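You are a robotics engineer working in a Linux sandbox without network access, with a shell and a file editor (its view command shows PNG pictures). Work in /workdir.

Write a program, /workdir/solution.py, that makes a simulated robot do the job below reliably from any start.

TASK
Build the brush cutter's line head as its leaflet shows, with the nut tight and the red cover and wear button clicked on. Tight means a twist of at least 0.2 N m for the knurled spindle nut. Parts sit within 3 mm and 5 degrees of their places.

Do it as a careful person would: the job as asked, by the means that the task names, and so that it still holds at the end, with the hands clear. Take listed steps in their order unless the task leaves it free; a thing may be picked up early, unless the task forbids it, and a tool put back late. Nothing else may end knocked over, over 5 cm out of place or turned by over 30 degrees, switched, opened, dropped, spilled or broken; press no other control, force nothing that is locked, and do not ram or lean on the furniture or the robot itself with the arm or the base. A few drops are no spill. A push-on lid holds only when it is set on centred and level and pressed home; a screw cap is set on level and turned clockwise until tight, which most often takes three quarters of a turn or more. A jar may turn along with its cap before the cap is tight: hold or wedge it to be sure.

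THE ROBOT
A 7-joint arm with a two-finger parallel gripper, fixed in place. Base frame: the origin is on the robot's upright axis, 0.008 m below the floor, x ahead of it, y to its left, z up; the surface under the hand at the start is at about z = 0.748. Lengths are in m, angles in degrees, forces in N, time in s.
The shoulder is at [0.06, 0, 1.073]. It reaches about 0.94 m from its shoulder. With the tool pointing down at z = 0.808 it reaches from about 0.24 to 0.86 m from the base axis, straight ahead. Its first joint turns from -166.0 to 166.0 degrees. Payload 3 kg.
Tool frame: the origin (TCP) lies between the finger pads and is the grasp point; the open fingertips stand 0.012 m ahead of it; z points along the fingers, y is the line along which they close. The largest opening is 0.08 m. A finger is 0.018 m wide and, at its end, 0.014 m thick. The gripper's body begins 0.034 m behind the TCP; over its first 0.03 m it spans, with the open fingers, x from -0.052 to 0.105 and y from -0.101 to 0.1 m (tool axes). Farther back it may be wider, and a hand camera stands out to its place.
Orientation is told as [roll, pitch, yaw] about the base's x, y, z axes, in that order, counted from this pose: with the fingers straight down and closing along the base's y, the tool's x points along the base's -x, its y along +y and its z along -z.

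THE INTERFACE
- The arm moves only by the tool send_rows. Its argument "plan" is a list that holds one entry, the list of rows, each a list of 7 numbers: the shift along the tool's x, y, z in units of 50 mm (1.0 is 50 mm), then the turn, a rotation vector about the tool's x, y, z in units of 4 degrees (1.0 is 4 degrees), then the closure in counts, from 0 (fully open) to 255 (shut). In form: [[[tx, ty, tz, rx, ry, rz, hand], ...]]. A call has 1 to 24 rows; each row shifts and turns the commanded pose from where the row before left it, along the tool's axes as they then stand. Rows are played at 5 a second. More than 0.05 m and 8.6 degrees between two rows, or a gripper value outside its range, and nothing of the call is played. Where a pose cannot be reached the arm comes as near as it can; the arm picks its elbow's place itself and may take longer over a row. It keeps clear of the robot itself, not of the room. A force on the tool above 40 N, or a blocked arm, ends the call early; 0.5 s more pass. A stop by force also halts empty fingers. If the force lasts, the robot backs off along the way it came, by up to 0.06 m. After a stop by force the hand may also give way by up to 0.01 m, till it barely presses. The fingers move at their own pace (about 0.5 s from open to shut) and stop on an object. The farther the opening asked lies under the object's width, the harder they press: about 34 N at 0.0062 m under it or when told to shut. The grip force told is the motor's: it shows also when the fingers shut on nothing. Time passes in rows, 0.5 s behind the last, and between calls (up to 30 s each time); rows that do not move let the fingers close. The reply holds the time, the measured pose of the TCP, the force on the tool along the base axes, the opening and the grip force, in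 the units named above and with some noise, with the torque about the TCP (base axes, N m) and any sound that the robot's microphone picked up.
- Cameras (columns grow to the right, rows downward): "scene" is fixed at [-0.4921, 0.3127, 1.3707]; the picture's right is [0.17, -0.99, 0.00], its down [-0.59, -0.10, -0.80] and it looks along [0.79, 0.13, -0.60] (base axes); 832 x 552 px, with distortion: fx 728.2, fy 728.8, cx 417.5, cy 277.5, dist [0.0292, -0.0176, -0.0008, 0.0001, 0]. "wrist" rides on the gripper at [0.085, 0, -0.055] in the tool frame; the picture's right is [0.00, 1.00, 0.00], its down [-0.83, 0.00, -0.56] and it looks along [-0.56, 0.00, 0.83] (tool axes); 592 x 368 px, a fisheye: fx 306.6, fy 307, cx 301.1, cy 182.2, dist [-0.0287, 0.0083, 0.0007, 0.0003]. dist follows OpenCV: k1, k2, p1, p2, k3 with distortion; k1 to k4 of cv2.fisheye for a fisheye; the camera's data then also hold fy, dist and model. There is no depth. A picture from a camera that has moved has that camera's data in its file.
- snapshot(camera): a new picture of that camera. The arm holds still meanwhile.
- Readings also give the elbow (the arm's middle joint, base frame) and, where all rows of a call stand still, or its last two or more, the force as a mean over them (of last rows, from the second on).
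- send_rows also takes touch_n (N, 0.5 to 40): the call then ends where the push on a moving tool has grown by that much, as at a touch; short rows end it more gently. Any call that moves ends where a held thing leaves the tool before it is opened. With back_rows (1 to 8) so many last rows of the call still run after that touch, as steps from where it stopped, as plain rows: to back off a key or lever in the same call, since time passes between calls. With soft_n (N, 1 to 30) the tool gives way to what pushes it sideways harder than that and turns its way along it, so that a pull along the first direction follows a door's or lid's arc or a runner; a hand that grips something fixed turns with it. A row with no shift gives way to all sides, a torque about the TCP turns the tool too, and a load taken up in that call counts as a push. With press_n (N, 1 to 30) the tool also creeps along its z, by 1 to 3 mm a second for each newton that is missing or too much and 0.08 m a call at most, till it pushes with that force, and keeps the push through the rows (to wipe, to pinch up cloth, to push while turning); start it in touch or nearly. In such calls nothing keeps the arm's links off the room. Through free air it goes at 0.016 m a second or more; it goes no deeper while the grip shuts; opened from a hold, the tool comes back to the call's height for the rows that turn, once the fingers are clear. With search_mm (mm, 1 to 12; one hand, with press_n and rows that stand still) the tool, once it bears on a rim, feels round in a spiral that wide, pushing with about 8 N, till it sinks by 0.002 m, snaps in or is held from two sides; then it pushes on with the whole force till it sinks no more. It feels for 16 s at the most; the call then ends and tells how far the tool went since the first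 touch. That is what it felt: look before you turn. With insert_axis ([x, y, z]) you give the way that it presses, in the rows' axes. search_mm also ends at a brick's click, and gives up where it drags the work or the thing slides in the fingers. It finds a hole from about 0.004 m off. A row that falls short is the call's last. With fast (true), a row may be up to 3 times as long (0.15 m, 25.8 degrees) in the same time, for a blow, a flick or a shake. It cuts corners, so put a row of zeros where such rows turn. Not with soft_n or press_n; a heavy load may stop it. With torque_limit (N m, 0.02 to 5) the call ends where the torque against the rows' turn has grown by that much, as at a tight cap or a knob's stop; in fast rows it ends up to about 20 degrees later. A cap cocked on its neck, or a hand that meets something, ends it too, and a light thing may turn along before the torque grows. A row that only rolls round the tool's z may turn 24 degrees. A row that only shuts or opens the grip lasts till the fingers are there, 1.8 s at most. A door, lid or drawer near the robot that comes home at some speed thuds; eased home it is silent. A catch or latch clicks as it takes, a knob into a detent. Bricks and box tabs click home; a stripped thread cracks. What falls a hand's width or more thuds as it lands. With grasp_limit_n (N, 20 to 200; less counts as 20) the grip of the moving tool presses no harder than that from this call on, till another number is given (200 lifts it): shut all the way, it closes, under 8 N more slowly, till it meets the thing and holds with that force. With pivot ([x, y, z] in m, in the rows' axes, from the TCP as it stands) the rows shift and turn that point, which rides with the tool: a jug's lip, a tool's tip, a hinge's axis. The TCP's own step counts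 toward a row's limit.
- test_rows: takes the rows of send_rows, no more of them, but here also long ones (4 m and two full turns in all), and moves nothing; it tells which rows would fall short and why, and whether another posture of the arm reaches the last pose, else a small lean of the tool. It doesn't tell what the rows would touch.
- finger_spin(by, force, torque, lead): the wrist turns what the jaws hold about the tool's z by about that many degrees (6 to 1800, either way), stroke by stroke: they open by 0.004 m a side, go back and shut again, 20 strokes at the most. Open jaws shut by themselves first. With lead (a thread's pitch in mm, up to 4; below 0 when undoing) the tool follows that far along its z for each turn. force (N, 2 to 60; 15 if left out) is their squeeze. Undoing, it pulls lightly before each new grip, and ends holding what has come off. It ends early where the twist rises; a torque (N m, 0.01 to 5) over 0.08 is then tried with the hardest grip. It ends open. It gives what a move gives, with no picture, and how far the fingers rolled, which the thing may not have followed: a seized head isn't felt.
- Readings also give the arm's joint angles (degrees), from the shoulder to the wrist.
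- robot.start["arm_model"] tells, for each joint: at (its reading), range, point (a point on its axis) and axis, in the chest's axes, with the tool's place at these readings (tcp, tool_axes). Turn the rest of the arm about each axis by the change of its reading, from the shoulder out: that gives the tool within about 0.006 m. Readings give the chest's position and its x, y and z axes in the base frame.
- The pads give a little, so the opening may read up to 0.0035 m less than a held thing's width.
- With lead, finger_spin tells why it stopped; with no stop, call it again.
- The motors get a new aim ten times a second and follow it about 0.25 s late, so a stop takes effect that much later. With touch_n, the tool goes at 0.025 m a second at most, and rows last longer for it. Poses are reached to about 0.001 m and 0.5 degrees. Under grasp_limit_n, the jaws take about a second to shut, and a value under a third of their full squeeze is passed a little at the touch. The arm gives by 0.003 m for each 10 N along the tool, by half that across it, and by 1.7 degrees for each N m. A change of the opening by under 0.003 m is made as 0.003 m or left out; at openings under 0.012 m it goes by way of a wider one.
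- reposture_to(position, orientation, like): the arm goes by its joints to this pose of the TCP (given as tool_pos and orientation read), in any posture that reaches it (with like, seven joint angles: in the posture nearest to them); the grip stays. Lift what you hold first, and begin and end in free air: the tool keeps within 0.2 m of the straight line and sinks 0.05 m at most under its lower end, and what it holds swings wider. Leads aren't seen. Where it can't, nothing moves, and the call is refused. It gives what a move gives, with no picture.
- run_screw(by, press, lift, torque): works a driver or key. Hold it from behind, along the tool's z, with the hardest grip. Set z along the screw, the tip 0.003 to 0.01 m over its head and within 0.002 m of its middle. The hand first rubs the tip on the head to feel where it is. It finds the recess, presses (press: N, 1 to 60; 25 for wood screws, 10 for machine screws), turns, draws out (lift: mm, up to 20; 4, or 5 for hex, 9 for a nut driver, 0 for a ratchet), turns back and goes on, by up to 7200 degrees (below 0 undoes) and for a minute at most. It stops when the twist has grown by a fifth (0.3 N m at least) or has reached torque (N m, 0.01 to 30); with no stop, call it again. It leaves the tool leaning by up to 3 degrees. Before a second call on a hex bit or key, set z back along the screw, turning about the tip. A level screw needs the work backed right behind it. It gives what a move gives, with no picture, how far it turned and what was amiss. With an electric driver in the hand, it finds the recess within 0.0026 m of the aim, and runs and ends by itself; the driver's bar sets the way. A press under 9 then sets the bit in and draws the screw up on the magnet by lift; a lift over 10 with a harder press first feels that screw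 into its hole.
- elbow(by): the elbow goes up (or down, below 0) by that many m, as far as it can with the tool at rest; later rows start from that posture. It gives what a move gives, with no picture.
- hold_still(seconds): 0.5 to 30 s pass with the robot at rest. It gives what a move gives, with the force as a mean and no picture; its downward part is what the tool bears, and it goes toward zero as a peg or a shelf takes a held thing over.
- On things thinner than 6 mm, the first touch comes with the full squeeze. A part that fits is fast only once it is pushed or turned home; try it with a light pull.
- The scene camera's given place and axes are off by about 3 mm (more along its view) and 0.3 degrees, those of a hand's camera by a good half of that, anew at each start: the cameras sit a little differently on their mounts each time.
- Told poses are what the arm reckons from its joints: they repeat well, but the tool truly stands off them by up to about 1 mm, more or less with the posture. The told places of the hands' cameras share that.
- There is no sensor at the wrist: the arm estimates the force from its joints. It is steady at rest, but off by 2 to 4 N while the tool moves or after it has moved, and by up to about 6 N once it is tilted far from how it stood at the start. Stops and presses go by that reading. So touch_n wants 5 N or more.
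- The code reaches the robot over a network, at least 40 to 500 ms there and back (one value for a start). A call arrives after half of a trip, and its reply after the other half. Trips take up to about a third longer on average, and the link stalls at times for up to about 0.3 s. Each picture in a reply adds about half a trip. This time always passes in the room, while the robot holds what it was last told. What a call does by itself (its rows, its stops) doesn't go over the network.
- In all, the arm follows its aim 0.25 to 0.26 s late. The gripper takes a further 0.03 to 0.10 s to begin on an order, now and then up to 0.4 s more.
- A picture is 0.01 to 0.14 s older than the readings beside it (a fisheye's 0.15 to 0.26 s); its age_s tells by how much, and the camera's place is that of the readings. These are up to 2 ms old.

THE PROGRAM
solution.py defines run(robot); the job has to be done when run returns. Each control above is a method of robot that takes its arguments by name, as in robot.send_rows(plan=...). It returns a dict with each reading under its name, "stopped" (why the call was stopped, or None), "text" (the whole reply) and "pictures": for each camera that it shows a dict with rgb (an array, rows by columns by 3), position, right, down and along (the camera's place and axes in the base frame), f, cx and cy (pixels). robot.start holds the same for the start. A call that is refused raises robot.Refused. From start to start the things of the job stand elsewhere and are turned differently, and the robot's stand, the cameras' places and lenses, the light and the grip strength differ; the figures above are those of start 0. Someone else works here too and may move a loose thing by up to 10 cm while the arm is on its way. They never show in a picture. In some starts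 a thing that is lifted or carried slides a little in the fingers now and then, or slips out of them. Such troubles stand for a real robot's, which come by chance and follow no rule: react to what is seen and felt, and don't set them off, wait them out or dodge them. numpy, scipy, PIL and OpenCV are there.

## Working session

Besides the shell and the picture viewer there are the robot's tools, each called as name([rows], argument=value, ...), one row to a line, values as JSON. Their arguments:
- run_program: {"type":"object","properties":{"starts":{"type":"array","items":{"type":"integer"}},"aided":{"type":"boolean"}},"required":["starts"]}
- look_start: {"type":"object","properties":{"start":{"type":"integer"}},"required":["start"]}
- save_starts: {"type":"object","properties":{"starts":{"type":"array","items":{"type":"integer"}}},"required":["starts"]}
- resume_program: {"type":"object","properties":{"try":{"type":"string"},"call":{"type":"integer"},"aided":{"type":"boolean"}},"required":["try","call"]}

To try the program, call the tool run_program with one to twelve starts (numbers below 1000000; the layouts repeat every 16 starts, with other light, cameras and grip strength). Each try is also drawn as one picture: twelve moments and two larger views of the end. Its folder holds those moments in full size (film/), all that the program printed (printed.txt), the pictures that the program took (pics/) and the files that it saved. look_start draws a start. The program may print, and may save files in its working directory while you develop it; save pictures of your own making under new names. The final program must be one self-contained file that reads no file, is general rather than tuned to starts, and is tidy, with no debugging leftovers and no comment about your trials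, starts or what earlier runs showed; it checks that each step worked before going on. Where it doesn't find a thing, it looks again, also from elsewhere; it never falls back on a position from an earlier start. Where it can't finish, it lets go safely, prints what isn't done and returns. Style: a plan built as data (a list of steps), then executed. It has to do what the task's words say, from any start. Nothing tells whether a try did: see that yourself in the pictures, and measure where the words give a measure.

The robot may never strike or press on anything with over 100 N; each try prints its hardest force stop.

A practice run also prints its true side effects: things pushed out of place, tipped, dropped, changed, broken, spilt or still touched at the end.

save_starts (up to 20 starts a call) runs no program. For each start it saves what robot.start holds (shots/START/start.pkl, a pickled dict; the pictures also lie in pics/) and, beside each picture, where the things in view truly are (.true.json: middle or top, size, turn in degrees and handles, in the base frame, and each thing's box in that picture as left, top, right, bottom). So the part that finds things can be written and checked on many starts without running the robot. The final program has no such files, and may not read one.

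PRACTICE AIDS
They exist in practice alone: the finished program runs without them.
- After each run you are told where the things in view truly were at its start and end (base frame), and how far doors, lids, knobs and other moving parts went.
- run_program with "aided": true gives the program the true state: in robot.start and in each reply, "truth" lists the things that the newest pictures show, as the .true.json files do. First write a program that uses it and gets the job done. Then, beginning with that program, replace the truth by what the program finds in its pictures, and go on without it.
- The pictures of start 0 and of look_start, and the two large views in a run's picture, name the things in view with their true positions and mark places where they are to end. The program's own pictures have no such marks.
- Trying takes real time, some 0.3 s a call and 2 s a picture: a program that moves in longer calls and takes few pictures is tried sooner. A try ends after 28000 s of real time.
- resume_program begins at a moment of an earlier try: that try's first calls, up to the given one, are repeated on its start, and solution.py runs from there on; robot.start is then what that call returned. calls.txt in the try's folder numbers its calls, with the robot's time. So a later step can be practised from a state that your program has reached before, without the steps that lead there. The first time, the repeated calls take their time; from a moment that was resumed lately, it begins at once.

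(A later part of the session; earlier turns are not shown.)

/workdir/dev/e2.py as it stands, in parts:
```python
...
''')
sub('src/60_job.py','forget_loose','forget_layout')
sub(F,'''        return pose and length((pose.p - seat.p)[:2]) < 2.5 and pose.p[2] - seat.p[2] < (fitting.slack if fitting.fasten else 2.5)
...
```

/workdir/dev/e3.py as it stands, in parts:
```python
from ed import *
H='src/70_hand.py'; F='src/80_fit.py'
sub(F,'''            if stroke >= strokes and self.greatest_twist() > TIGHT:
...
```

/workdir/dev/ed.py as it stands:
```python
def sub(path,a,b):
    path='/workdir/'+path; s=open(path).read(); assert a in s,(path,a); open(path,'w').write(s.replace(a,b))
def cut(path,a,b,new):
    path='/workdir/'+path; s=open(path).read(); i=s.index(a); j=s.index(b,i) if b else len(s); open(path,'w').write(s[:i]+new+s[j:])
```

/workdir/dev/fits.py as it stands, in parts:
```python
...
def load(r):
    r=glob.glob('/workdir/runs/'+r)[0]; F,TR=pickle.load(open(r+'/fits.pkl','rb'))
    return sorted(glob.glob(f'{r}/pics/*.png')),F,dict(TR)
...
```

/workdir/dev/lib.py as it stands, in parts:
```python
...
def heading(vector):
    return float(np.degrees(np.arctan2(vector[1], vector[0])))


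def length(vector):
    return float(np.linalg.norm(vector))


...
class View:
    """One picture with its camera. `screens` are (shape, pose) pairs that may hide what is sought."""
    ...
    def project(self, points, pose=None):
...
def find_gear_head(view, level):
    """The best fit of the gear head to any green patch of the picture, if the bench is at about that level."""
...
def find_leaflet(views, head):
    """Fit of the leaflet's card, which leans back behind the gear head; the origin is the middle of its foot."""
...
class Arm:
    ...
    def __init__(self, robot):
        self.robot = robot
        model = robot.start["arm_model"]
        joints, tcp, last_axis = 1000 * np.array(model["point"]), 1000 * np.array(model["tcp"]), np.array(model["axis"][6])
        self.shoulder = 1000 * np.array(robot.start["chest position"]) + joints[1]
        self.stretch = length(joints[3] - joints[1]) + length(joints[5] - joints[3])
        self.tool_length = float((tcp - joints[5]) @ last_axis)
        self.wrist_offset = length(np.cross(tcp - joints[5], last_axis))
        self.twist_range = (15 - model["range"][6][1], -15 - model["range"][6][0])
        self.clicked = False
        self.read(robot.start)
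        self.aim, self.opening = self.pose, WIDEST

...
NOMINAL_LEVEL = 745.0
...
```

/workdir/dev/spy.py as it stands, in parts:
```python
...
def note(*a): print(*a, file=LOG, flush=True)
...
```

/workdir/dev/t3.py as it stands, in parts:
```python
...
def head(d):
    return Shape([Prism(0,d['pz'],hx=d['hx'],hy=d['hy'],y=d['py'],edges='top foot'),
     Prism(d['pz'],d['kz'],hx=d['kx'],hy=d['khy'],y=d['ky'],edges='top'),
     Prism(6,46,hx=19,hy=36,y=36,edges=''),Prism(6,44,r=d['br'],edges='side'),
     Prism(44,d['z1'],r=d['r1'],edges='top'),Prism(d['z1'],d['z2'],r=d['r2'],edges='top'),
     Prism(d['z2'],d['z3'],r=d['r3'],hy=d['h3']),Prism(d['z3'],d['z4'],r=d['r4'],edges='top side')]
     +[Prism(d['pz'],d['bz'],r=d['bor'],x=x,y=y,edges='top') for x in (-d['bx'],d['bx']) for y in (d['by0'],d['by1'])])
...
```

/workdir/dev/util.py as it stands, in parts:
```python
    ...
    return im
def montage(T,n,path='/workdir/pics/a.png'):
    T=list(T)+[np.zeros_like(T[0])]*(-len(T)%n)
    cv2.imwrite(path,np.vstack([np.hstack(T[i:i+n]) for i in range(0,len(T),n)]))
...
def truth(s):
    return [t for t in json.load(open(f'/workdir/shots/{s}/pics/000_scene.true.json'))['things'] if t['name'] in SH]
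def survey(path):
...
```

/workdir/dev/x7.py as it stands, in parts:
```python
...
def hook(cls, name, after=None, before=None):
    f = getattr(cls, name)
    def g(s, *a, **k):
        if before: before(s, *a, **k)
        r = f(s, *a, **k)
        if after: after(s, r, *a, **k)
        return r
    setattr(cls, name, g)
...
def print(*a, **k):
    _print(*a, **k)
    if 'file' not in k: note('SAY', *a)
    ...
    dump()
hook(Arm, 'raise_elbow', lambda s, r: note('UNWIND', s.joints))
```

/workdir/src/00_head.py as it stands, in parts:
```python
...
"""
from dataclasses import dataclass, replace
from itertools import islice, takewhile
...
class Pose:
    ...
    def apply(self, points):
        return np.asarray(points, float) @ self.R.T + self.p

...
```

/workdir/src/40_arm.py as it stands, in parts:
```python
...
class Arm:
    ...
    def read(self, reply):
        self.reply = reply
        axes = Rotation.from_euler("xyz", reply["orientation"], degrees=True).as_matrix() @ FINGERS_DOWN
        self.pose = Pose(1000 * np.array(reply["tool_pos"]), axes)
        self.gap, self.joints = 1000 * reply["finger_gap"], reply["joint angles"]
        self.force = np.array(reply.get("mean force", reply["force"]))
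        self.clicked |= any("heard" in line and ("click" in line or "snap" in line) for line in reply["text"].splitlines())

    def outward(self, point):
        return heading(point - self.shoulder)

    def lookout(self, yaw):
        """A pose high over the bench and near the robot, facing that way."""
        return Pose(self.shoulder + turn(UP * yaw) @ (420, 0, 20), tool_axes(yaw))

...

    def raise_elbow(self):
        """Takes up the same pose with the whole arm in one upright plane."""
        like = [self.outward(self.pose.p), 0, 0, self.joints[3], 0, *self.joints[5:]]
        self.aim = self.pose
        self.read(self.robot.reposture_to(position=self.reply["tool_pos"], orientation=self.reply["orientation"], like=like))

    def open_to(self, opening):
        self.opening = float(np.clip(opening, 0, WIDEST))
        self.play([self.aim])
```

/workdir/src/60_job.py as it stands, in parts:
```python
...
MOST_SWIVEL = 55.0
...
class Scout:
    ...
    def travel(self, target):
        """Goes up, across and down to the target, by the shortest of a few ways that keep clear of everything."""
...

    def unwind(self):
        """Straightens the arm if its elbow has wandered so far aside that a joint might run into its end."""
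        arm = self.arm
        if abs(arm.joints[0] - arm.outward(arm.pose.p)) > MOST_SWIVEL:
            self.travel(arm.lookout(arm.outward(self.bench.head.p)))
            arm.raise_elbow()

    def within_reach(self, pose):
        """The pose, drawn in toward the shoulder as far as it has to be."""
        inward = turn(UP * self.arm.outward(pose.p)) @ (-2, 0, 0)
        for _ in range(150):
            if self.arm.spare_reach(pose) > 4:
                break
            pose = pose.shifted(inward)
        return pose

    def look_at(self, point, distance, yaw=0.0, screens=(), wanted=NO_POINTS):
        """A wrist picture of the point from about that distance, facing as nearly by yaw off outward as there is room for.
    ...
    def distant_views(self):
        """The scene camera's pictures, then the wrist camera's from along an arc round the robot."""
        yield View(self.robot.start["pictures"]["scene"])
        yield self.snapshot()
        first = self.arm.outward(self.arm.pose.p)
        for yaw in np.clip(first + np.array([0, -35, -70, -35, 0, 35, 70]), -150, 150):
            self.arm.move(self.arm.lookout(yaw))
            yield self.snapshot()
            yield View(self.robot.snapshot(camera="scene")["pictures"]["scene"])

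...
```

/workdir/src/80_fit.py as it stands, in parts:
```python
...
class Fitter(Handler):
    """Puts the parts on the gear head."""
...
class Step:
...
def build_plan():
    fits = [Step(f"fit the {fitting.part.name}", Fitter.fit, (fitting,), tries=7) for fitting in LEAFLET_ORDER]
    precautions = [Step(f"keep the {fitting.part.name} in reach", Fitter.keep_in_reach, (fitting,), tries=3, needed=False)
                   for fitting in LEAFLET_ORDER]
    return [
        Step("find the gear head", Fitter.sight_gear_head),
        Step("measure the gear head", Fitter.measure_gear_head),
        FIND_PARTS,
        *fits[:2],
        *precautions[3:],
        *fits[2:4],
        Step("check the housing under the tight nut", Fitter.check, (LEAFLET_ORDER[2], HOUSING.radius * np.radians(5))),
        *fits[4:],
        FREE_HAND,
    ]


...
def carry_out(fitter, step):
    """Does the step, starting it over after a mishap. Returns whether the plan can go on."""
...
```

resume_program(try="055_start393040", call=1)

```text
start 393040: the program ran to its end; ended at 12 s after 11 calls; force stops 0; side effects: none; picture: runs/056_start393040/film.png
truly, at the start (base frame, m): grass cup middle [0.237, 0.379, 0.74], turned 17.0 degrees; drive plate middle [-0.03, 0.656, 0.74], turned 68.0 degrees; spool housing middle [0.019, 0.451, 0.752], turned 132.0 degrees; line eyelet middle [0.388, 0.59, 0.744], turned 94.0 degrees; line eyelet middle [0.095, 0.751, 0.744], turned -101.0 degrees; bump spring middle [0.432, 0.426, 0.745], turned -51.0 degrees; wound line spool middle [0.354, 0.468, 0.753], turned -177.0 degrees; bump knob middle [0.53, 0.341, 0.748], turned 105.0 degrees; knurled spindle nut middle [0.146, 0.406, 0.745], turned -153.0 degrees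; spool cover middle [0.499, 0.516, 0.744], turned -31.0 degrees; wear button middle [0.098, 0.597, 0.742], turned -59.0 degrees
truly, at the end (base frame, m): grass cup middle [0.237, 0.379, 0.74], turned 17.0 degrees; drive plate middle [-0.03, 0.656, 0.74], turned 68.0 degrees; spool housing middle [0.019, 0.451, 0.752], turned 132.0 degrees; line eyelet middle [0.388, 0.59, 0.744], turned 94.0 degrees; line eyelet middle [0.095, 0.751, 0.744], turned -101.0 degrees; bump spring middle [0.432, 0.426, 0.745], turned -51.0 degrees; wound line spool middle [0.354, 0.468, 0.753], turned -177.0 degrees; bump knob middle [0.53, 0.341, 0.748], turned 105.0 degrees; knurled spindle nut middle [0.146, 0.406, 0.745], turned -153.0 degrees; spool cover middle [0.499, 0.516, 0.744], turned -31.0 degrees; wear button middle [0.098, 0.597, 0.742], turned -59.0 degrees
[25.8, -71.6, 56.0, 135.7, 52.7, 98.5, 45.3] 108.61424177865639
same refused it found no way there; nothing moved
420 100 [4.4, -86.3, 49.1, 122.1, 61.8, 121.3, -55.8]
again refused it found no way there; nothing moved
480 20 [6.7, -83.0, 62.7, 122.3, 68.3, 108.6, -49.6]
again refused it found no way there; nothing moved
540 20 [-0.5, -80.3, 66.4, 111.7, 71.8, 107.5, -45.7]
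again refused it found no way there; nothing moved
600 20 [-6.8, -78.5, 69.3, 102.2, 73.6, 107.5, -41.7]
again refused it found no way there; nothing moved
elbow ok [-6.7, -78.5, 69.3, 102.3, 73.7, 107.5, -41.7] [-126.7  553.5 1093. ]
again refused it found no way there; nothing moved
```

save_starts(starts=[393040])

```text
shots/393040: start.pkl, pics/000_scene.true.json, pics/000_wrist.true.json
```

```bash
cd /workdir; python3 -c "
import pickle
s=pickle.load(open('shots/393040/start.pkl','rb')); print(s['text']); print(s['pictures']['scene']['position'])"; sed -n 1p runs/055_start393040/log.txt | cut -c120-; cut -c1-230 runs/056_start393040/log.txt
```

```text
clock: 0.0
tool_pos: [-0.1539, 0.3682, 1.1146]
orientation: [0.0, 0.0, 0.1]
force: [0.0, 0.0, 0.0]
ft_torque: [0.0, 0.0, 0.0]
finger_gap: 0.0801
gripper_force: 0.1
joint angles: [55.3, -42.5, 53.2, 134.0, 33.7, 77.3, 91.5]
elbow: [-0.095, -0.1079, 1.3392]
chest position: [0.0, -0.0001, 1.0731]
chest axes: [[1.0, 0.0005, 0.0], [-0.0005, 1.0, 0.0], [0.0, 0.0, 1.0]]
[0.8092 0.0035 1.4011]
8, 45] out of reach, approached as far as the arm can: row 3 (row 3: the arm would meet the robot's body; short by 0.023 m and 4.0 degrees)
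#1 8s  plan=14 [-75.1, 397.6, 1173.0] [-0.2, 0.1, 108.7] F [-0.5, -0.8, 0.4] Tz 0.07 g 80.1 0 J [4, -86, 49, 122, 62, 121, -56]
#2 9s  plan=4 [-93.3, 455.4, 1093.4] [-0.2, 0.2, 108.7] F [1.2, -1.4, -0.6] Tz -0.01 g 80.1 0 J [7, -83, 63, 122, 68, 109, -50]
#3 10s  plan=3 [-112.0, 512.1, 1093.7] [0.0, -0.4, 108.7] F [-0.2, -1.2, 0.8] Tz -0.07 g 80.1 0 J [0, -80, 66, 112, 72, 108, -46]
#4 11s  plan=3 [-126.4, 553.8, 1093.1] [0.1, 0.3, 108.1] F [2.1, -1.1, 0.7] Tz -0.08 g 80.1 0 J [-7, -78, 69, 102, 74, 108, -42] out of reach, approached as far as the arm can: row 2 (row 2: the arm would meet the robot's body; sh
#5 12s elbow by=0.2 [-126.7, 553.5, 1093.0] [0.2, 0.2, 108.2] F [1.9, -1.0, 0.6] Tz -0.06 g 80.1 0 J [-7, -78, 69, 102, 74, 108, -42] out of reach, approached as far as the arm can: row 1
```

View /workdir/runs/056_start393040/film.png

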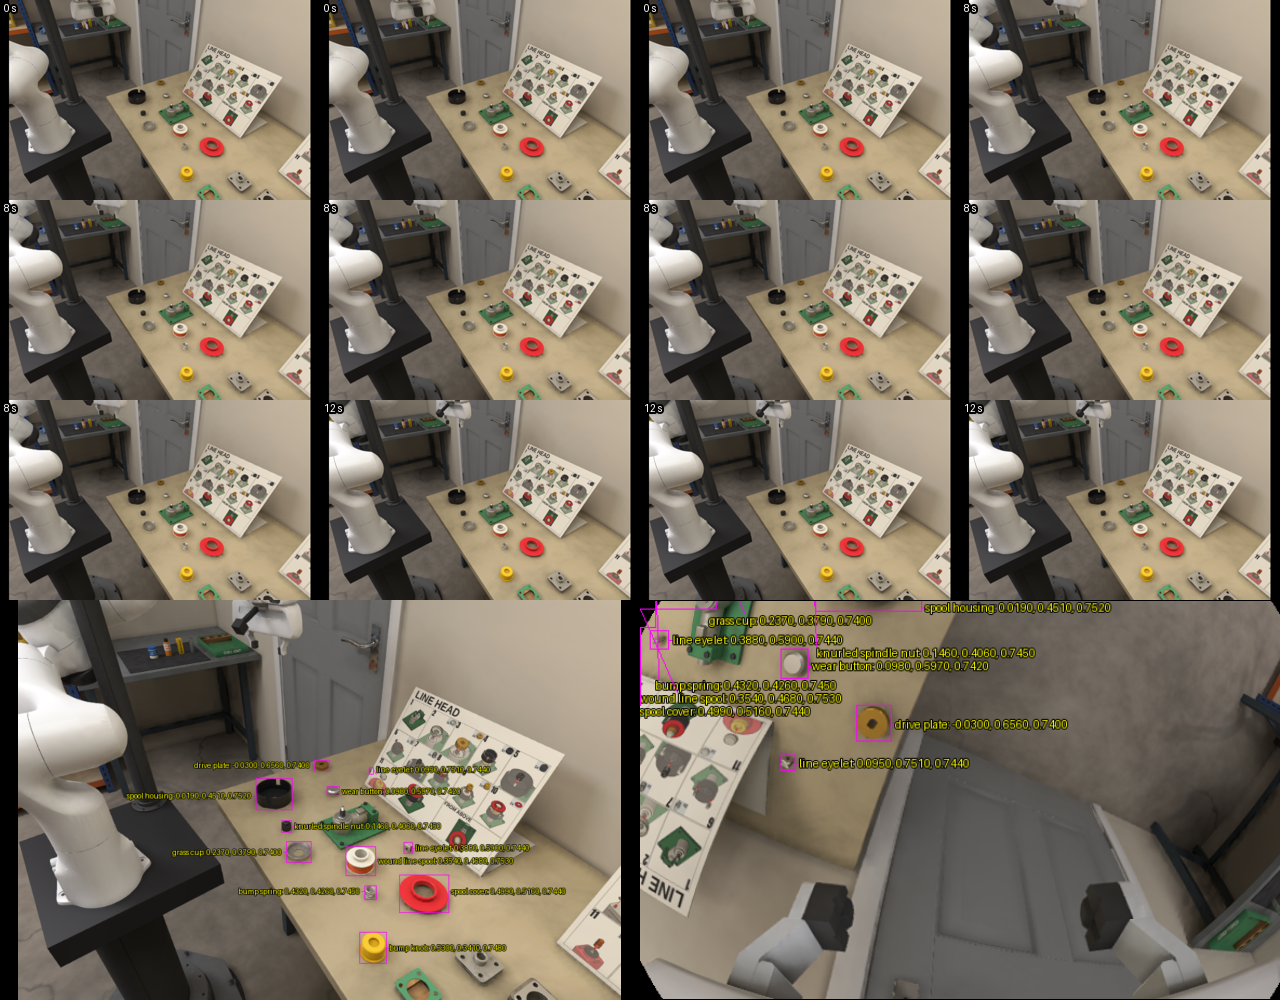

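```bash
cd /workdir/dev; cat > t41.py <<'EOF'
from util import *
s=pickle.load(open('/workdir/shots/393040/start.pkl','rb')); v=View(s['pictures']['scene'])
im=v.rgb[...,::-1].copy(); P=1000*(np.array(s['arm_model']['point'])+s['chest position']); print(P.round())
uv=v.project(P)
for a,b in zip(uv,uv[1:]): cv2.line(im,tuple(a.astype(int)),tuple(b.astype(int)),(0,0,255),1)
for x in (-200,-100,0,100):
  for y in (-100,0,100,200):
    q=v.project(np.array([x,y,740.])).astype(int); cv2.circle(im,tuple(q),2,(0,255,255),-1); cv2.putText(im,f'{x//100},{y//100}',tuple(q),0,.35,(0,255,255))
cv2.imwrite('/workdir/pics/a.png',(255*(im/255)**.6).astype('uint8'))
import os
for k in sorted(os.listdir('/workdir/shots'),key=int):
    s=pickle.load(open(f'/workdir/shots/{k}/start.pkl','rb')); p=np.array(s['tool_pos']); out=heading(p-(0.06,0,0)); j=s['joint angles']
    if abs(j[0]-out)>35: print(k,round(out),[round(x) for x in j],s['elbow'],np.round(s['pictures']['scene']['position'],2))
EOF
python3 t41.py
```

```text
[[  60.   -0. 1073.]
 [  60.   -0. 1073.]
 [ -62. -176. 1306.]
 [ -95. -108. 1339.]
 [-151.  280. 1322.]
 [-151.  280. 1322.]
 [-154.  368. 1215.]]
10 -37 [10, -25, -45, 141, -20, 59, -21] [-0.008, -0.0721, 1.3839] [-0.43 -0.99  1.38]
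18 108 [70, -18, 35, 131, 11, 64, 99] [0.004, -0.0161, 1.394] [0.89 0.01 1.52]
40 106 [65, -9, 40, 131, 7, 56, 101] [0.0189, 0.036, 1.395] [ 0.95 -0.14  1.72]
43 121 [62, -35, 50, 132, 27, 74, 98] [-0.0589, -0.0918, 1.3632] [0.98 0.03 1.79]
222 103 [64, -26, 37, 144, 18, 59, 89] [-0.018, -0.0491, 1.3861] [0.9  0.27 1.43]
393040 120 [55, -42, 53, 134, 34, 77, 92] [-0.095, -0.1079, 1.3392] [0.81 0.   1.4 ]
```

View /workdir/pics/a.png

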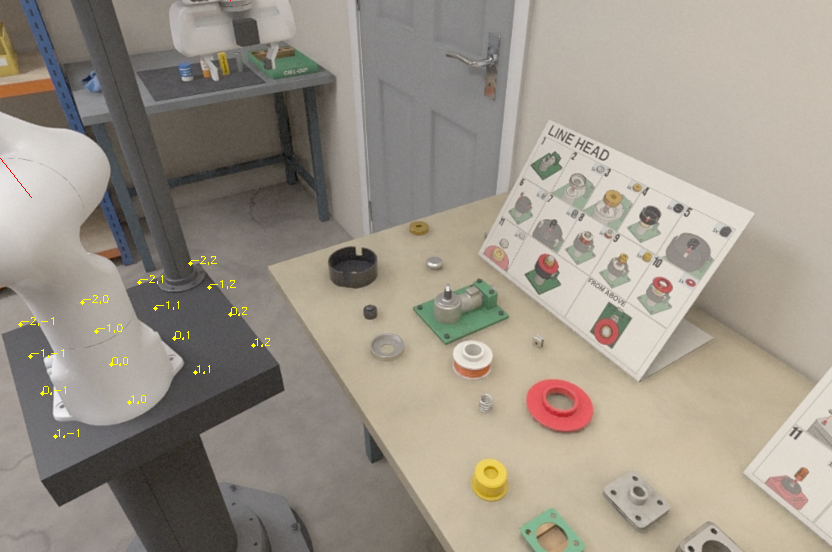

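save_starts(starts=[3000,3001,3003,3005,3008,3010,3016,3017,3019,3021,3024,3026,3032,3033,3035,3037,3040,3042,3048,3049])

```text
shots/3000: start.pkl, pics/000_scene.true.json, pics/000_wrist.true.json
shots/3001: start.pkl, pics/000_scene.true.json, pics/000_wrist.true.json
shots/3003: start.pkl, pics/000_scene.true.json, pics/000_wrist.true.json
shots/3005: start.pkl, pics/000_scene.true.json, pics/000_wrist.true.json
shots/3008: start.pkl, pics/000_scene.true.json, pics/000_wrist.true.json
shots/3010: start.pkl, pics/000_scene.true.json, pics/000_wrist.true.json
shots/3016: start.pkl, pics/000_scene.true.json, pics/000_wrist.true.json
shots/3017: start.pkl, pics/000_scene.true.json, pics/000_wrist.true.json
shots/3019: start.pkl, pics/000_scene.true.json, pics/000_wrist.true.json
shots/3021: start.pkl, pics/000_scene.true.json, pics/000_wrist.true.json
shots/3024: start.pkl, pics/000_scene.true.json, pics/000_wrist.true.json
shots/3026: start.pkl, pics/000_scene.true.json, pics/000_wrist.true.json
shots/3032: start.pkl, pics/000_scene.true.json, pics/000_wrist.true.json
shots/3033: start.pkl, pics/000_scene.true.json, pics/000_wrist.true.json
shots/3035: start.pkl, pics/000_scene.true.json, pics/000_wrist.true.json
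shots/3037: start.pkl, pics/000_scene.true.json, pics/000_wrist.true.json
shots/3040: start.pkl, pics/000_scene.true.json, pics/000_wrist.true.json
shots/3042: start.pkl, pics/000_scene.true.json, pics/000_wrist.true.json
shots/3048: start.pkl, pics/000_scene.true.json, pics/000_wrist.true.json
shots/3049: start.pkl, pics/000_scene.true.json, pics/000_wrist.true.json
```

save_starts(starts=[3051,3053,3056,3058,3064,3065,3067,3069,3072,3074,3080,3081,3083,3085,3088,3090,3096,3097,3099,3101])

```text
shots/3051: start.pkl, pics/000_scene.true.json, pics/000_wrist.true.json
shots/3053: start.pkl, pics/000_scene.true.json, pics/000_wrist.true.json
shots/3056: start.pkl, pics/000_scene.true.json, pics/000_wrist.true.json
shots/3058: start.pkl, pics/000_scene.true.json, pics/000_wrist.true.json
shots/3064: start.pkl, pics/000_scene.true.json, pics/000_wrist.true.json
shots/3065: start.pkl, pics/000_scene.true.json, pics/000_wrist.true.json
shots/3067: start.pkl, pics/000_scene.true.json, pics/000_wrist.true.json
shots/3069: start.pkl, pics/000_scene.true.json, pics/000_wrist.true.json
shots/3072: start.pkl, pics/000_scene.true.json, pics/000_wrist.true.json
shots/3074: start.pkl, pics/000_scene.true.json, pics/000_wrist.true.json
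shots/3080: start.pkl, pics/000_scene.true.json, pics/000_wrist.true.json
shots/3081: start.pkl, pics/000_scene.true.json, pics/000_wrist.true.json
shots/3083: start.pkl, pics/000_scene.true.json, pics/000_wrist.true.json
shots/3085: start.pkl, pics/000_scene.true.json, pics/000_wrist.true.json
shots/3088: start.pkl, pics/000_scene.true.json, pics/000_wrist.true.json
shots/3090: start.pkl, pics/000_scene.true.json, pics/000_wrist.true.json
shots/3096: start.pkl, pics/000_scene.true.json, pics/000_wrist.true.json
shots/3097: start.pkl, pics/000_scene.true.json, pics/000_wrist.true.json
shots/3099: start.pkl, pics/000_scene.true.json, pics/000_wrist.true.json
shots/3101: start.pkl, pics/000_scene.true.json, pics/000_wrist.true.json
```

save_starts(starts=[3002,3004,3006,3007,3009,3011,3012,3013,3014,3015,3018,3020,3022,3023,3025,3027,3028,3029,3030,3031])

```text
shots/3002: start.pkl, pics/000_scene.true.json, pics/000_wrist.true.json
shots/3004: start.pkl, pics/000_scene.true.json, pics/000_wrist.true.json
shots/3006: start.pkl, pics/000_scene.true.json, pics/000_wrist.true.json
shots/3007: start.pkl, pics/000_scene.true.json, pics/000_wrist.true.json
shots/3009: start.pkl, pics/000_scene.true.json, pics/000_wrist.true.json
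shots/3011: start.pkl, pics/000_scene.true.json, pics/000_wrist.true.json
shots/3012: start.pkl, pics/000_scene.true.json, pics/000_wrist.true.json
shots/3013: start.pkl, pics/000_scene.true.json, pics/000_wrist.true.json
shots/3014: start.pkl, pics/000_scene.true.json, pics/000_wrist.true.json
shots/3015: start.pkl, pics/000_scene.true.json, pics/000_wrist.true.json
shots/3018: start.pkl, pics/000_scene.true.json, pics/000_wrist.true.json
shots/3020: start.pkl, pics/000_scene.true.json, pics/000_wrist.true.json
shots/3022: start.pkl, pics/000_scene.true.json, pics/000_wrist.true.json
shots/3023: start.pkl, pics/000_scene.true.json, pics/000_wrist.true.json
shots/3025: start.pkl, pics/000_scene.true.json, pics/000_wrist.true.json
shots/3027: start.pkl, pics/000_scene.true.json, pics/000_wrist.true.json
shots/3028: start.pkl, pics/000_scene.true.json, pics/000_wrist.true.json
shots/3029: start.pkl, pics/000_scene.true.json, pics/000_wrist.true.json
shots/3030: start.pkl, pics/000_scene.true.json, pics/000_wrist.true.json
shots/3031: start.pkl, pics/000_scene.true.json, pics/000_wrist.true.json
```

save_starts(starts=[3034,3036,3038,3039,3041,3043,3044,3045,3046,3047,3050,3052,3054,3055,3057,3059,3060,3061,3062,3063])

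```text
shots/3034: start.pkl, pics/000_scene.true.json, pics/000_wrist.true.json
shots/3036: start.pkl, pics/000_scene.true.json, pics/000_wrist.true.json
shots/3038: start.pkl, pics/000_scene.true.json, pics/000_wrist.true.json
shots/3039: start.pkl, pics/000_scene.true.json, pics/000_wrist.true.json
shots/3041: start.pkl, pics/000_scene.true.json, pics/000_wrist.true.json
shots/3043: start.pkl, pics/000_scene.true.json, pics/000_wrist.true.json
shots/3044: start.pkl, pics/000_scene.true.json, pics/000_wrist.true.json
shots/3045: start.pkl, pics/000_scene.true.json, pics/000_wrist.true.json
shots/3046: start.pkl, pics/000_scene.true.json, pics/000_wrist.true.json
shots/3047: start.pkl, pics/000_scene.true.json, pics/000_wrist.true.json
shots/3050: start.pkl, pics/000_scene.true.json, pics/000_wrist.true.json
shots/3052: start.pkl, pics/000_scene.true.json, pics/000_wrist.true.json
shots/3054: start.pkl, pics/000_scene.true.json, pics/000_wrist.true.json
shots/3055: start.pkl, pics/000_scene.true.json, pics/000_wrist.true.json
shots/3057: start.pkl, pics/000_scene.true.json, pics/000_wrist.true.json
shots/3059: start.pkl, pics/000_scene.true.json, pics/000_wrist.true.json
shots/3060: start.pkl, pics/000_scene.true.json, pics/000_wrist.true.json
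shots/3061: start.pkl, pics/000_scene.true.json, pics/000_wrist.true.json
shots/3062: start.pkl, pics/000_scene.true.json, pics/000_wrist.true.json
shots/3063: start.pkl, pics/000_scene.true.json, pics/000_wrist.true.json
```

```bash
cd /workdir/dev; python3 - <<'EOF'
from util import *
import os
R=[]
for k in sorted(os.listdir('/workdir/shots'),key=int):
    s=pickle.load(open(f'/workdir/shots/{k}/start.pkl','rb')); p=np.array(s['tool_pos']); out=heading(p-(0.06,0,0)); j=s['joint angles']; r=np.hypot(p[0]-.06,p[1]); R.append((out,r,p[2]))
    if abs(j[0]-out)>45 or abs(out)>115 or r<.28 or r>.62: print(k,round(out),'r %.2f z %.2f'%(r,p[2]),[round(x) for x in j])
print(len(R),np.min(R,0),np.max(R,0))
from ed import *
cut('src/40_arm.py','    def raise_elbow(self):','    def open_to','''    def straighten(self, yaw):
        """Goes by the joints to the lookout that faces that way, ending with the whole arm in one upright plane."""
        pose, like = self.lookout(yaw), [yaw, 0, 0, self.joints[3], 0, self.joints[5], 0]
        self.read(self.robot.reposture_to(position=(pose.p / 1000).tolist(), orientation=[0, 0, yaw], like=like))
        self.aim = pose

''')
cut('src/60_job.py','    def unwind(self):','    def within_reach','''    def face_ahead(self):
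        """Straightens the arm and brings it clear of the post at the back of the robot's stand."""
        self.arm.straighten(float(np.clip(self.arm.outward(self.arm.pose.p), -90, 90)))

    def unwind(self):
        """Straightens the arm if its elbow has wandered so far aside that a joint might run into its end."""
        arm, yaw = self.arm, self.arm.outward(self.bench.head.p)
        if abs(arm.joints[0] - arm.outward(arm.pose.p)) > MOST_SWIVEL:
            self.travel(arm.lookout(yaw))
            with suppress(self.robot.Refused):
                arm.straighten(yaw)

''')
sub('src/00_head.py','from dataclasses','from contextlib import suppress\nfrom dataclasses')
sub('src/60_job.py','35, 70]), -150, 150)','35, 70]), -110, 110)')
sub('src/80_fit.py','''        Step("find the gear head",''','''        Step("straighten the arm", Fitter.face_ahead, tries=3, needed=False),
        Step("find the gear head",''')
sub('dev/x7.py',"hook(Arm, 'raise_elbow', lambda s, r: note('UNWIND', s.joints))","hook(Arm, 'straighten', lambda s, r, y: note('UNWIND', s.joints))")
EOF
cd ..; cat > dev/x21.py <<'EOF'
def _run(robot):
    f=Fitter(robot)
    for st in build_plan()[:2]: carry_out(f, st)
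    print(f.arm.joints, f.arm.pose.p-f.arm.aim.p)
    f.look_at(f.bench.head.apply((0, 20, 30)), 260); print(f.arm.joints)
EOF
sh mk.sh dev/x7.py dev/x21.py
```

```text
10 -37 r 0.44 z 1.04 [10, -25, -45, 141, -20, 59, -21]
43 121 r 0.44 z 1.12 [62, -35, 50, 132, 27, 74, 98]
3017 99 r 0.48 z 1.12 [50, -20, 44, 126, 15, 69, 87]
3019 108 r 0.50 z 1.12 [56, -16, 48, 122, 12, 69, 98]
3035 106 r 0.49 z 1.09 [57, -16, 46, 128, 13, 64, 96]
3081 102 r 0.53 z 1.08 [29, -12, 70, 122, 13, 63, 92]
3097 113 r 0.51 z 1.07 [67, -8, 45, 125, 7, 61, 108]
393040 120 r 0.43 z 1.11 [55, -42, 53, 134, 34, 77, 92]
147 [-68.35   0.32   1.  ] [121.05   0.54   1.12]
unused local seat in press_home
```

run_program(starts=[393040,43,3081,20004,10], aided=true)

```text
start 393040: the program ran to its end; ended at 4 s after 6 calls; force stops 0; side effects: none; picture: runs/062_start393040/film.png
truly, at the start (base frame, m): grass cup middle [0.237, 0.379, 0.74], turned 17.0 degrees; drive plate middle [-0.03, 0.656, 0.74], turned 68.0 degrees; spool housing middle [0.019, 0.451, 0.752], turned 132.0 degrees; line eyelet middle [0.388, 0.59, 0.744], turned 94.0 degrees; line eyelet middle [0.095, 0.751, 0.744], turned -101.0 degrees; bump spring middle [0.432, 0.426, 0.745], turned -51.0 degrees; wound line spool middle [0.354, 0.468, 0.753], turned -177.0 degrees; bump knob middle [0.53, 0.341, 0.748], turned 105.0 degrees; knurled spindle nut middle [0.146, 0.406, 0.745], turned -153.0 degrees; spool cover middle [0.499, 0.516, 0.744], turned -31.0 degrees; wear button middle [0.098, 0.597, 0.742], turned -59.0 degrees
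truly, at the end (base frame, m): grass cup middle [0.237, 0.379, 0.74], turned 17.0 degrees; drive plate middle [-0.03, 0.656, 0.74], turned 68.0 degrees; spool housing middle [0.019, 0.451, 0.752], turned 132.0 degrees; line eyelet middle [0.388, 0.59, 0.744], turned 94.0 degrees; line eyelet middle [0.095, 0.751, 0.744], turned -101.0 degrees; bump spring middle [0.432, 0.426, 0.745], turned -51.0 degrees; wound line spool middle [0.354, 0.468, 0.753], turned -177.0 degrees; bump knob middle [0.53, 0.341, 0.748], turned 105.0 degrees; knurled spindle nut middle [0.146, 0.406, 0.745], turned -153.0 degrees; spool cover middle [0.499, 0.516, 0.744], turned -31.0 degrees; wear button middle [0.098, 0.597, 0.742], turned -59.0 degrees
Trying to straighten the arm: it found no way there; nothing moved.
Trying to straighten the arm: it found no way there; nothing moved.
CRASH

start 43: the program ran to its end; ended at 4 s after 6 calls; force stops 0; side effects: none; picture: runs/062_start43/film.png
truly, at the start (base frame, m): grass cup middle [0.126, 0.637, 0.748], turned -66.0 degrees; drive plate middle [-0.015, 0.721, 0.748], turned -175.0 degrees; spool housing middle [0.093, 0.477, 0.76], turned -26.0 degrees; line eyelet middle [0.239, 0.461, 0.751], turned -93.0 degrees; line eyelet middle [0.044, 0.771, 0.751], turned 128.0 degrees; bump spring middle [0.37, 0.498, 0.752], turned -51.0 degrees; wound line spool middle [0.452, 0.627, 0.761], turned 119.0 degrees; bump knob middle [0.405, 0.39, 0.756], turned -128.0 degrees; knurled spindle nut middle [0.083, 0.38, 0.753], turned 27.0 degrees; spool cover middle [0.525, 0.5, 0.752], turned -173.0 degrees; wear button middle [0.324, 0.41, 0.749], turned 124.0 degrees
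truly, at the end (base frame, m): grass cup middle [0.126, 0.637, 0.748], turned -66.0 degrees; drive plate middle [-0.015, 0.721, 0.748], turned -175.0 degrees; spool housing middle [0.093, 0.477, 0.76], turned -26.0 degrees; line eyelet middle [0.239, 0.461, 0.751], turned -93.0 degrees; line eyelet middle [0.044, 0.771, 0.751], turned 128.0 degrees; bump spring middle [0.37, 0.498, 0.752], turned -51.0 degrees; wound line spool middle [0.452, 0.627, 0.761], turned 119.0 degrees; bump knob middle [0.405, 0.39, 0.756], turned -128.0 degrees; knurled spindle nut middle [0.083, 0.38, 0.753], turned 27.0 degrees; spool cover middle [0.525, 0.5, 0.752], turned -173.0 degrees; wear button middle [0.324, 0.41, 0.749], turned 124.0 degrees
Trying to straighten the arm: it found no way there; nothing moved.
Trying to straighten the arm: it found no way there; nothing moved.
CRASH

start 3081: the program ran to its end; ended at 8 s after 3 calls; force stops 0; side effects: none; picture: runs/062_start3081/film.png
truly, at the start (base frame, m): grass cup middle [0.393, 0.398, 0.746], turned -129.0 degrees; drive plate middle [0.092, 0.62, 0.746], turned -52.0 degrees; spool housing middle [0.091, 0.477, 0.758], turned -35.0 degrees; line eyelet middle [-0.008, 0.409, 0.749], turned -35.0 degrees; line eyelet middle [0.115, 0.765, 0.749], turned 153.0 degrees; bump spring middle [0.202, 0.464, 0.75], turned -48.0 degrees; wound line spool middle [0.431, 0.525, 0.759], turned 154.0 degrees; bump knob middle [0.267, 0.466, 0.754], turned -81.0 degrees; knurled spindle nut middle [0.192, 0.533, 0.751], turned 87.0 degrees; spool cover middle [0.57, 0.571, 0.75], turned 168.0 degrees; wear button middle [0.492, 0.415, 0.747], turned 62.0 degrees
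truly, at the end (base frame, m): grass cup middle [0.393, 0.398, 0.746], turned -129.0 degrees; drive plate middle [0.092, 0.62, 0.746], turned -52.0 degrees; spool housing middle [0.091, 0.477, 0.758], turned -35.0 degrees; line eyelet middle [-0.008, 0.409, 0.749], turned -35.0 degrees; line eyelet middle [0.115, 0.765, 0.749], turned 153.0 degrees; bump spring middle [0.202, 0.464, 0.75], turned -48.0 degrees; wound line spool middle [0.431, 0.525, 0.759], turned 154.0 degrees; bump knob middle [0.267, 0.466, 0.754], turned -81.0 degrees; knurled spindle nut middle [0.192, 0.533, 0.751], turned 87.0 degrees; spool cover middle [0.57, 0.571, 0.75], turned 168.0 degrees; wear button middle [0.492, 0.415, 0.747], turned 62.0 degrees; line head leaflet middle [0.389, 0.817, 0.873], turned -6.0 degrees
[87.5, -23.2, 2.3, 139.5, 1.1, 63.7, -1.0] [-0.1 -0.1 -0.1]
[75.9, 15.1, -8.8, 120.3, 3.5, 44.9, -2.6]

start 20004: the program ran to its end; ended at 6 s after 3 calls; force stops 0; side effects: none; picture: runs/062_start20004/film.png
truly, at the start (base frame, m): grass cup middle [0.487, 0.174, 0.748], turned -179.0 degrees; drive plate middle [0.279, 0.356, 0.748], turned -85.0 degrees; spool housing middle [0.412, 0.446, 0.76], turned -104.0 degrees; line eyelet middle [0.527, 0.474, 0.752], turned -59.0 degrees; line eyelet middle [0.471, 0.551, 0.752], turned 159.0 degrees; bump spring middle [0.426, 0.293, 0.753], turned 97.0 degrees; wound line spool middle [0.613, 0.164, 0.761], turned 66.0 degrees; bump knob middle [0.737, 0.279, 0.756], turned -157.0 degrees; knurled spindle nut middle [0.437, 0.602, 0.753], turned 138.0 degrees; spool cover middle [0.83, 0.17, 0.752], turned -158.0 degrees; wear button middle [0.505, 0.273, 0.75], turned 122.0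 degrees
truly, at the end (base frame, m): grass cup middle [0.487, 0.174, 0.748], turned -179.0 degrees; drive plate middle [0.279, 0.356, 0.748], turned -85.0 degrees; spool housing middle [0.412, 0.446, 0.76], turned -104.0 degrees; line eyelet middle [0.527, 0.474, 0.752], turned -59.0 degrees; line eyelet middle [0.471, 0.551, 0.752], turned 159.0 degrees; bump spring middle [0.426, 0.293, 0.753], turned 97.0 degrees; wound line spool middle [0.613, 0.164, 0.761], turned 66.0 degrees; bump knob middle [0.737, 0.279, 0.756], turned -157.0 degrees; knurled spindle nut middle [0.437, 0.602, 0.753], turned 138.0 degrees; spool cover middle [0.83, 0.17, 0.752], turned -158.0 degrees; wear button middle [0.505, 0.273, 0.75], turned 122.0 degrees; line head leaflet middle [0.784, 0.479, 0.875], turned -42.0 degrees
[23.0, -23.1, 0.5, 139.4, 0.1, 64.0, -0.2] [ 0.07 -0.03 -0.6 ]
[26.8, 11.6, 5.9, 125.3, -1.7, 43.2, 1.2]

start 10: the program ran to its end; ended at 8 s after 3 calls; force stops 0; side effects: none; picture: runs/062_start10/film.png
truly, at the start (base frame, m): grass cup middle [0.259, -0.438, 0.738], turned 7.0 degrees; drive plate middle [0.269, -0.328, 0.738], turned 40.0 degrees; spool housing middle [0.427, -0.414, 0.75], turned -168.0 degrees; line eyelet middle [0.466, -0.317, 0.741], turned 35.0 degrees; line eyelet middle [0.282, -0.205, 0.741], turned 98.0 degrees; bump spring middle [0.356, -0.548, 0.742], turned -25.0 degrees; wound line spool middle [0.074, -0.5, 0.751], turned 52.0 degrees; bump knob middle [0.07, -0.645, 0.746], turned -139.0 degrees; knurled spindle nut middle [0.212, -0.365, 0.743], turned 102.0 degrees; spool cover middle [0.03, -0.778, 0.742], turned 60.0 degrees; wear button middle [0.157, -0.619, 0.739], turned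 124.0 degrees
truly, at the end (base frame, m): grass cup middle [0.259, -0.438, 0.738], turned 7.0 degrees; drive plate middle [0.269, -0.328, 0.738], turned 40.0 degrees; spool housing middle [0.427, -0.414, 0.75], turned -168.0 degrees; line eyelet middle [0.466, -0.317, 0.741], turned 35.0 degrees; line eyelet middle [0.282, -0.205, 0.741], turned 98.0 degrees; bump spring middle [0.356, -0.548, 0.742], turned -25.0 degrees; wound line spool middle [0.074, -0.5, 0.751], turned 52.0 degrees; bump knob middle [0.07, -0.645, 0.746], turned -139.0 degrees; knurled spindle nut middle [0.212, -0.365, 0.743], turned 102.0 degrees; spool cover middle [0.03, -0.778, 0.742], turned 60.0 degrees; wear button middle [0.157, -0.619, 0.739], turned 124.0 degrees; line head leaflet middle [0.38, -0.757, 0.864], turned -129.0 degrees
[-35.7, -23.2, -1.2, 139.4, -0.4, 63.9, 0.4] [-0.28 -0.11 -0.2 ]
[-51.3, 6.0, -21.3, 133.6, 3.4, 40.9, -2.3]
```

```bash
cd /workdir/dev; cat > t42.py <<'EOF'
from util import *
import os
from multiprocessing import Pool
def one(k):
    s=pickle.load(open(f'/workdir/shots/{k}/start.pkl','rb')); v=View(s['pictures']['scene']); sc,h=find_gear_head(v,NOMINAL_LEVEL)
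    if sc<=.35: return k,round(sc,2),'wrist',round(find_gear_head(View(s['pictures']['wrist']),NOMINAL_LEVEL)[0],2)
    ls,l=find_leaflet([v],h)
    T=[t for t in json.load(open(f'/workdir/shots/{k}/pics/000_scene.true.json'))['things'] if t['name']=='line head leaflet']
    return k,round(sc,2),round(ls,2),T and round(length((l.apply((0,149,0))-1000*np.array(T[0]['centre']))[:2]))
with Pool(2) as p: R=p.map(one,[k for k in os.listdir('/workdir/shots') if int(k)>=3000])
print([r for r in R if r[1]<.45 or r[3]==[] or r[3]>30], len(R))
EOF
time python3 t42.py
```

```text
[('393040', 0.56, 0.96, []), ('3019', 0.67, 0.56, []), ('3030', 0.63, 0.96, []), ('3001', 0.63, 1.0, []), ('3055', 0.65, 0.75, []), ('3072', 0.74, 1.03, []), ('3054', 0.65, 0.99, []), ('3096', 0.63, 1.01, []), ('3005', 0.63, 0.62, []), ('3003', 0.63, 0.95, []), ('3022', 0.74, 1.0, []), ('3065', 0.69, 1.0, []), ('3043', 0.52, 1.04, []), ('3006', 0.5, 0.59, []), ('3081', 0.65, 0.97, []), ('3041', 0.74, 1.04, []), ('3063', 0.7, 1.0, []), ('3018', 0.68, 1.01, []), ('3002', 0.57, 1.0, []), ('3060', 0.6, 0.97, []), ('3061', 0.66, 1.02, []), ('3031', 0.62, 0.96, []), ('3013', 0.57, 0.96, 36), ('3058', 0.69, 1.01, []), ('3015', 0.74, 1.02, []), ('3035', 0.75, 0.99, []), ('3009', 0.71, 0.94, []), ('3012', 0.55, 1.01, []), ('3101', 0.69, 0.97, []), ('3088', 0.75, 0.99, []), ('3083', 0.68, 0.6, []), ('3024', 0.68, 1.02, []), ('3047', 0.62, 0.92, []), ('3038', 0.69, 0.9, []), ('3074', 0.68, 0.98, []), ('3017', 0.72, 0.99, []), ('3027', 0.61, 1.03, []), ('3023', 0.72, 1.04, []), ('3059', 0.46, 1.02, []), ('3033', 0.72, 1.05, []), ('3048', 0.63, 0.92, []), ('3034', 0.74, 0.98, []), ('3004', 0.68, 0.99, []), ('3010', 0.58, 0.98, []), ('3007', 0.57, 1.0, []), ('3036', 0.76, 0.98, []), ('3014', 0.76, 0.97, []), ('3046', 0.7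, 0.96, []), ('3020', 0.72, 0.97, []), ('3064', 0.62, 0.95, []), ('3057', 0.63, 1.0, []), ('3025', 0.66, 1.01, []), ('3011', 0.49, 1.02, []), ('3000', 0.69, 0.63, []), ('3029', 0.57, 1.01, []), ('3026', 0.7, 1.01, []), ('3053', 0.7, 0.97, []), ('3040', 0.73, 1.05, []), ('3049', 0.74, 1.0, []), ('3028', 0.61, 1.03, []), ('3062', 0.62, 1.01, []), ('3056', 0.61, 1.01, 33), ('3080', 0.63, 0.98, []), ('3021', 0.69, 1.02, []), ('3052', 0.71, 1.02, []), ('3039', 0.53, 0.96, []), ('3097', 0.71, 1.04, []), ('3042', 0.71, 1.0, []), ('3067', 0.72, 1.05, []), ('3016', 0.69, 0.73, [])] 81
real	2m6.487s
user	4m3.324s
sys	0m0.915s
```

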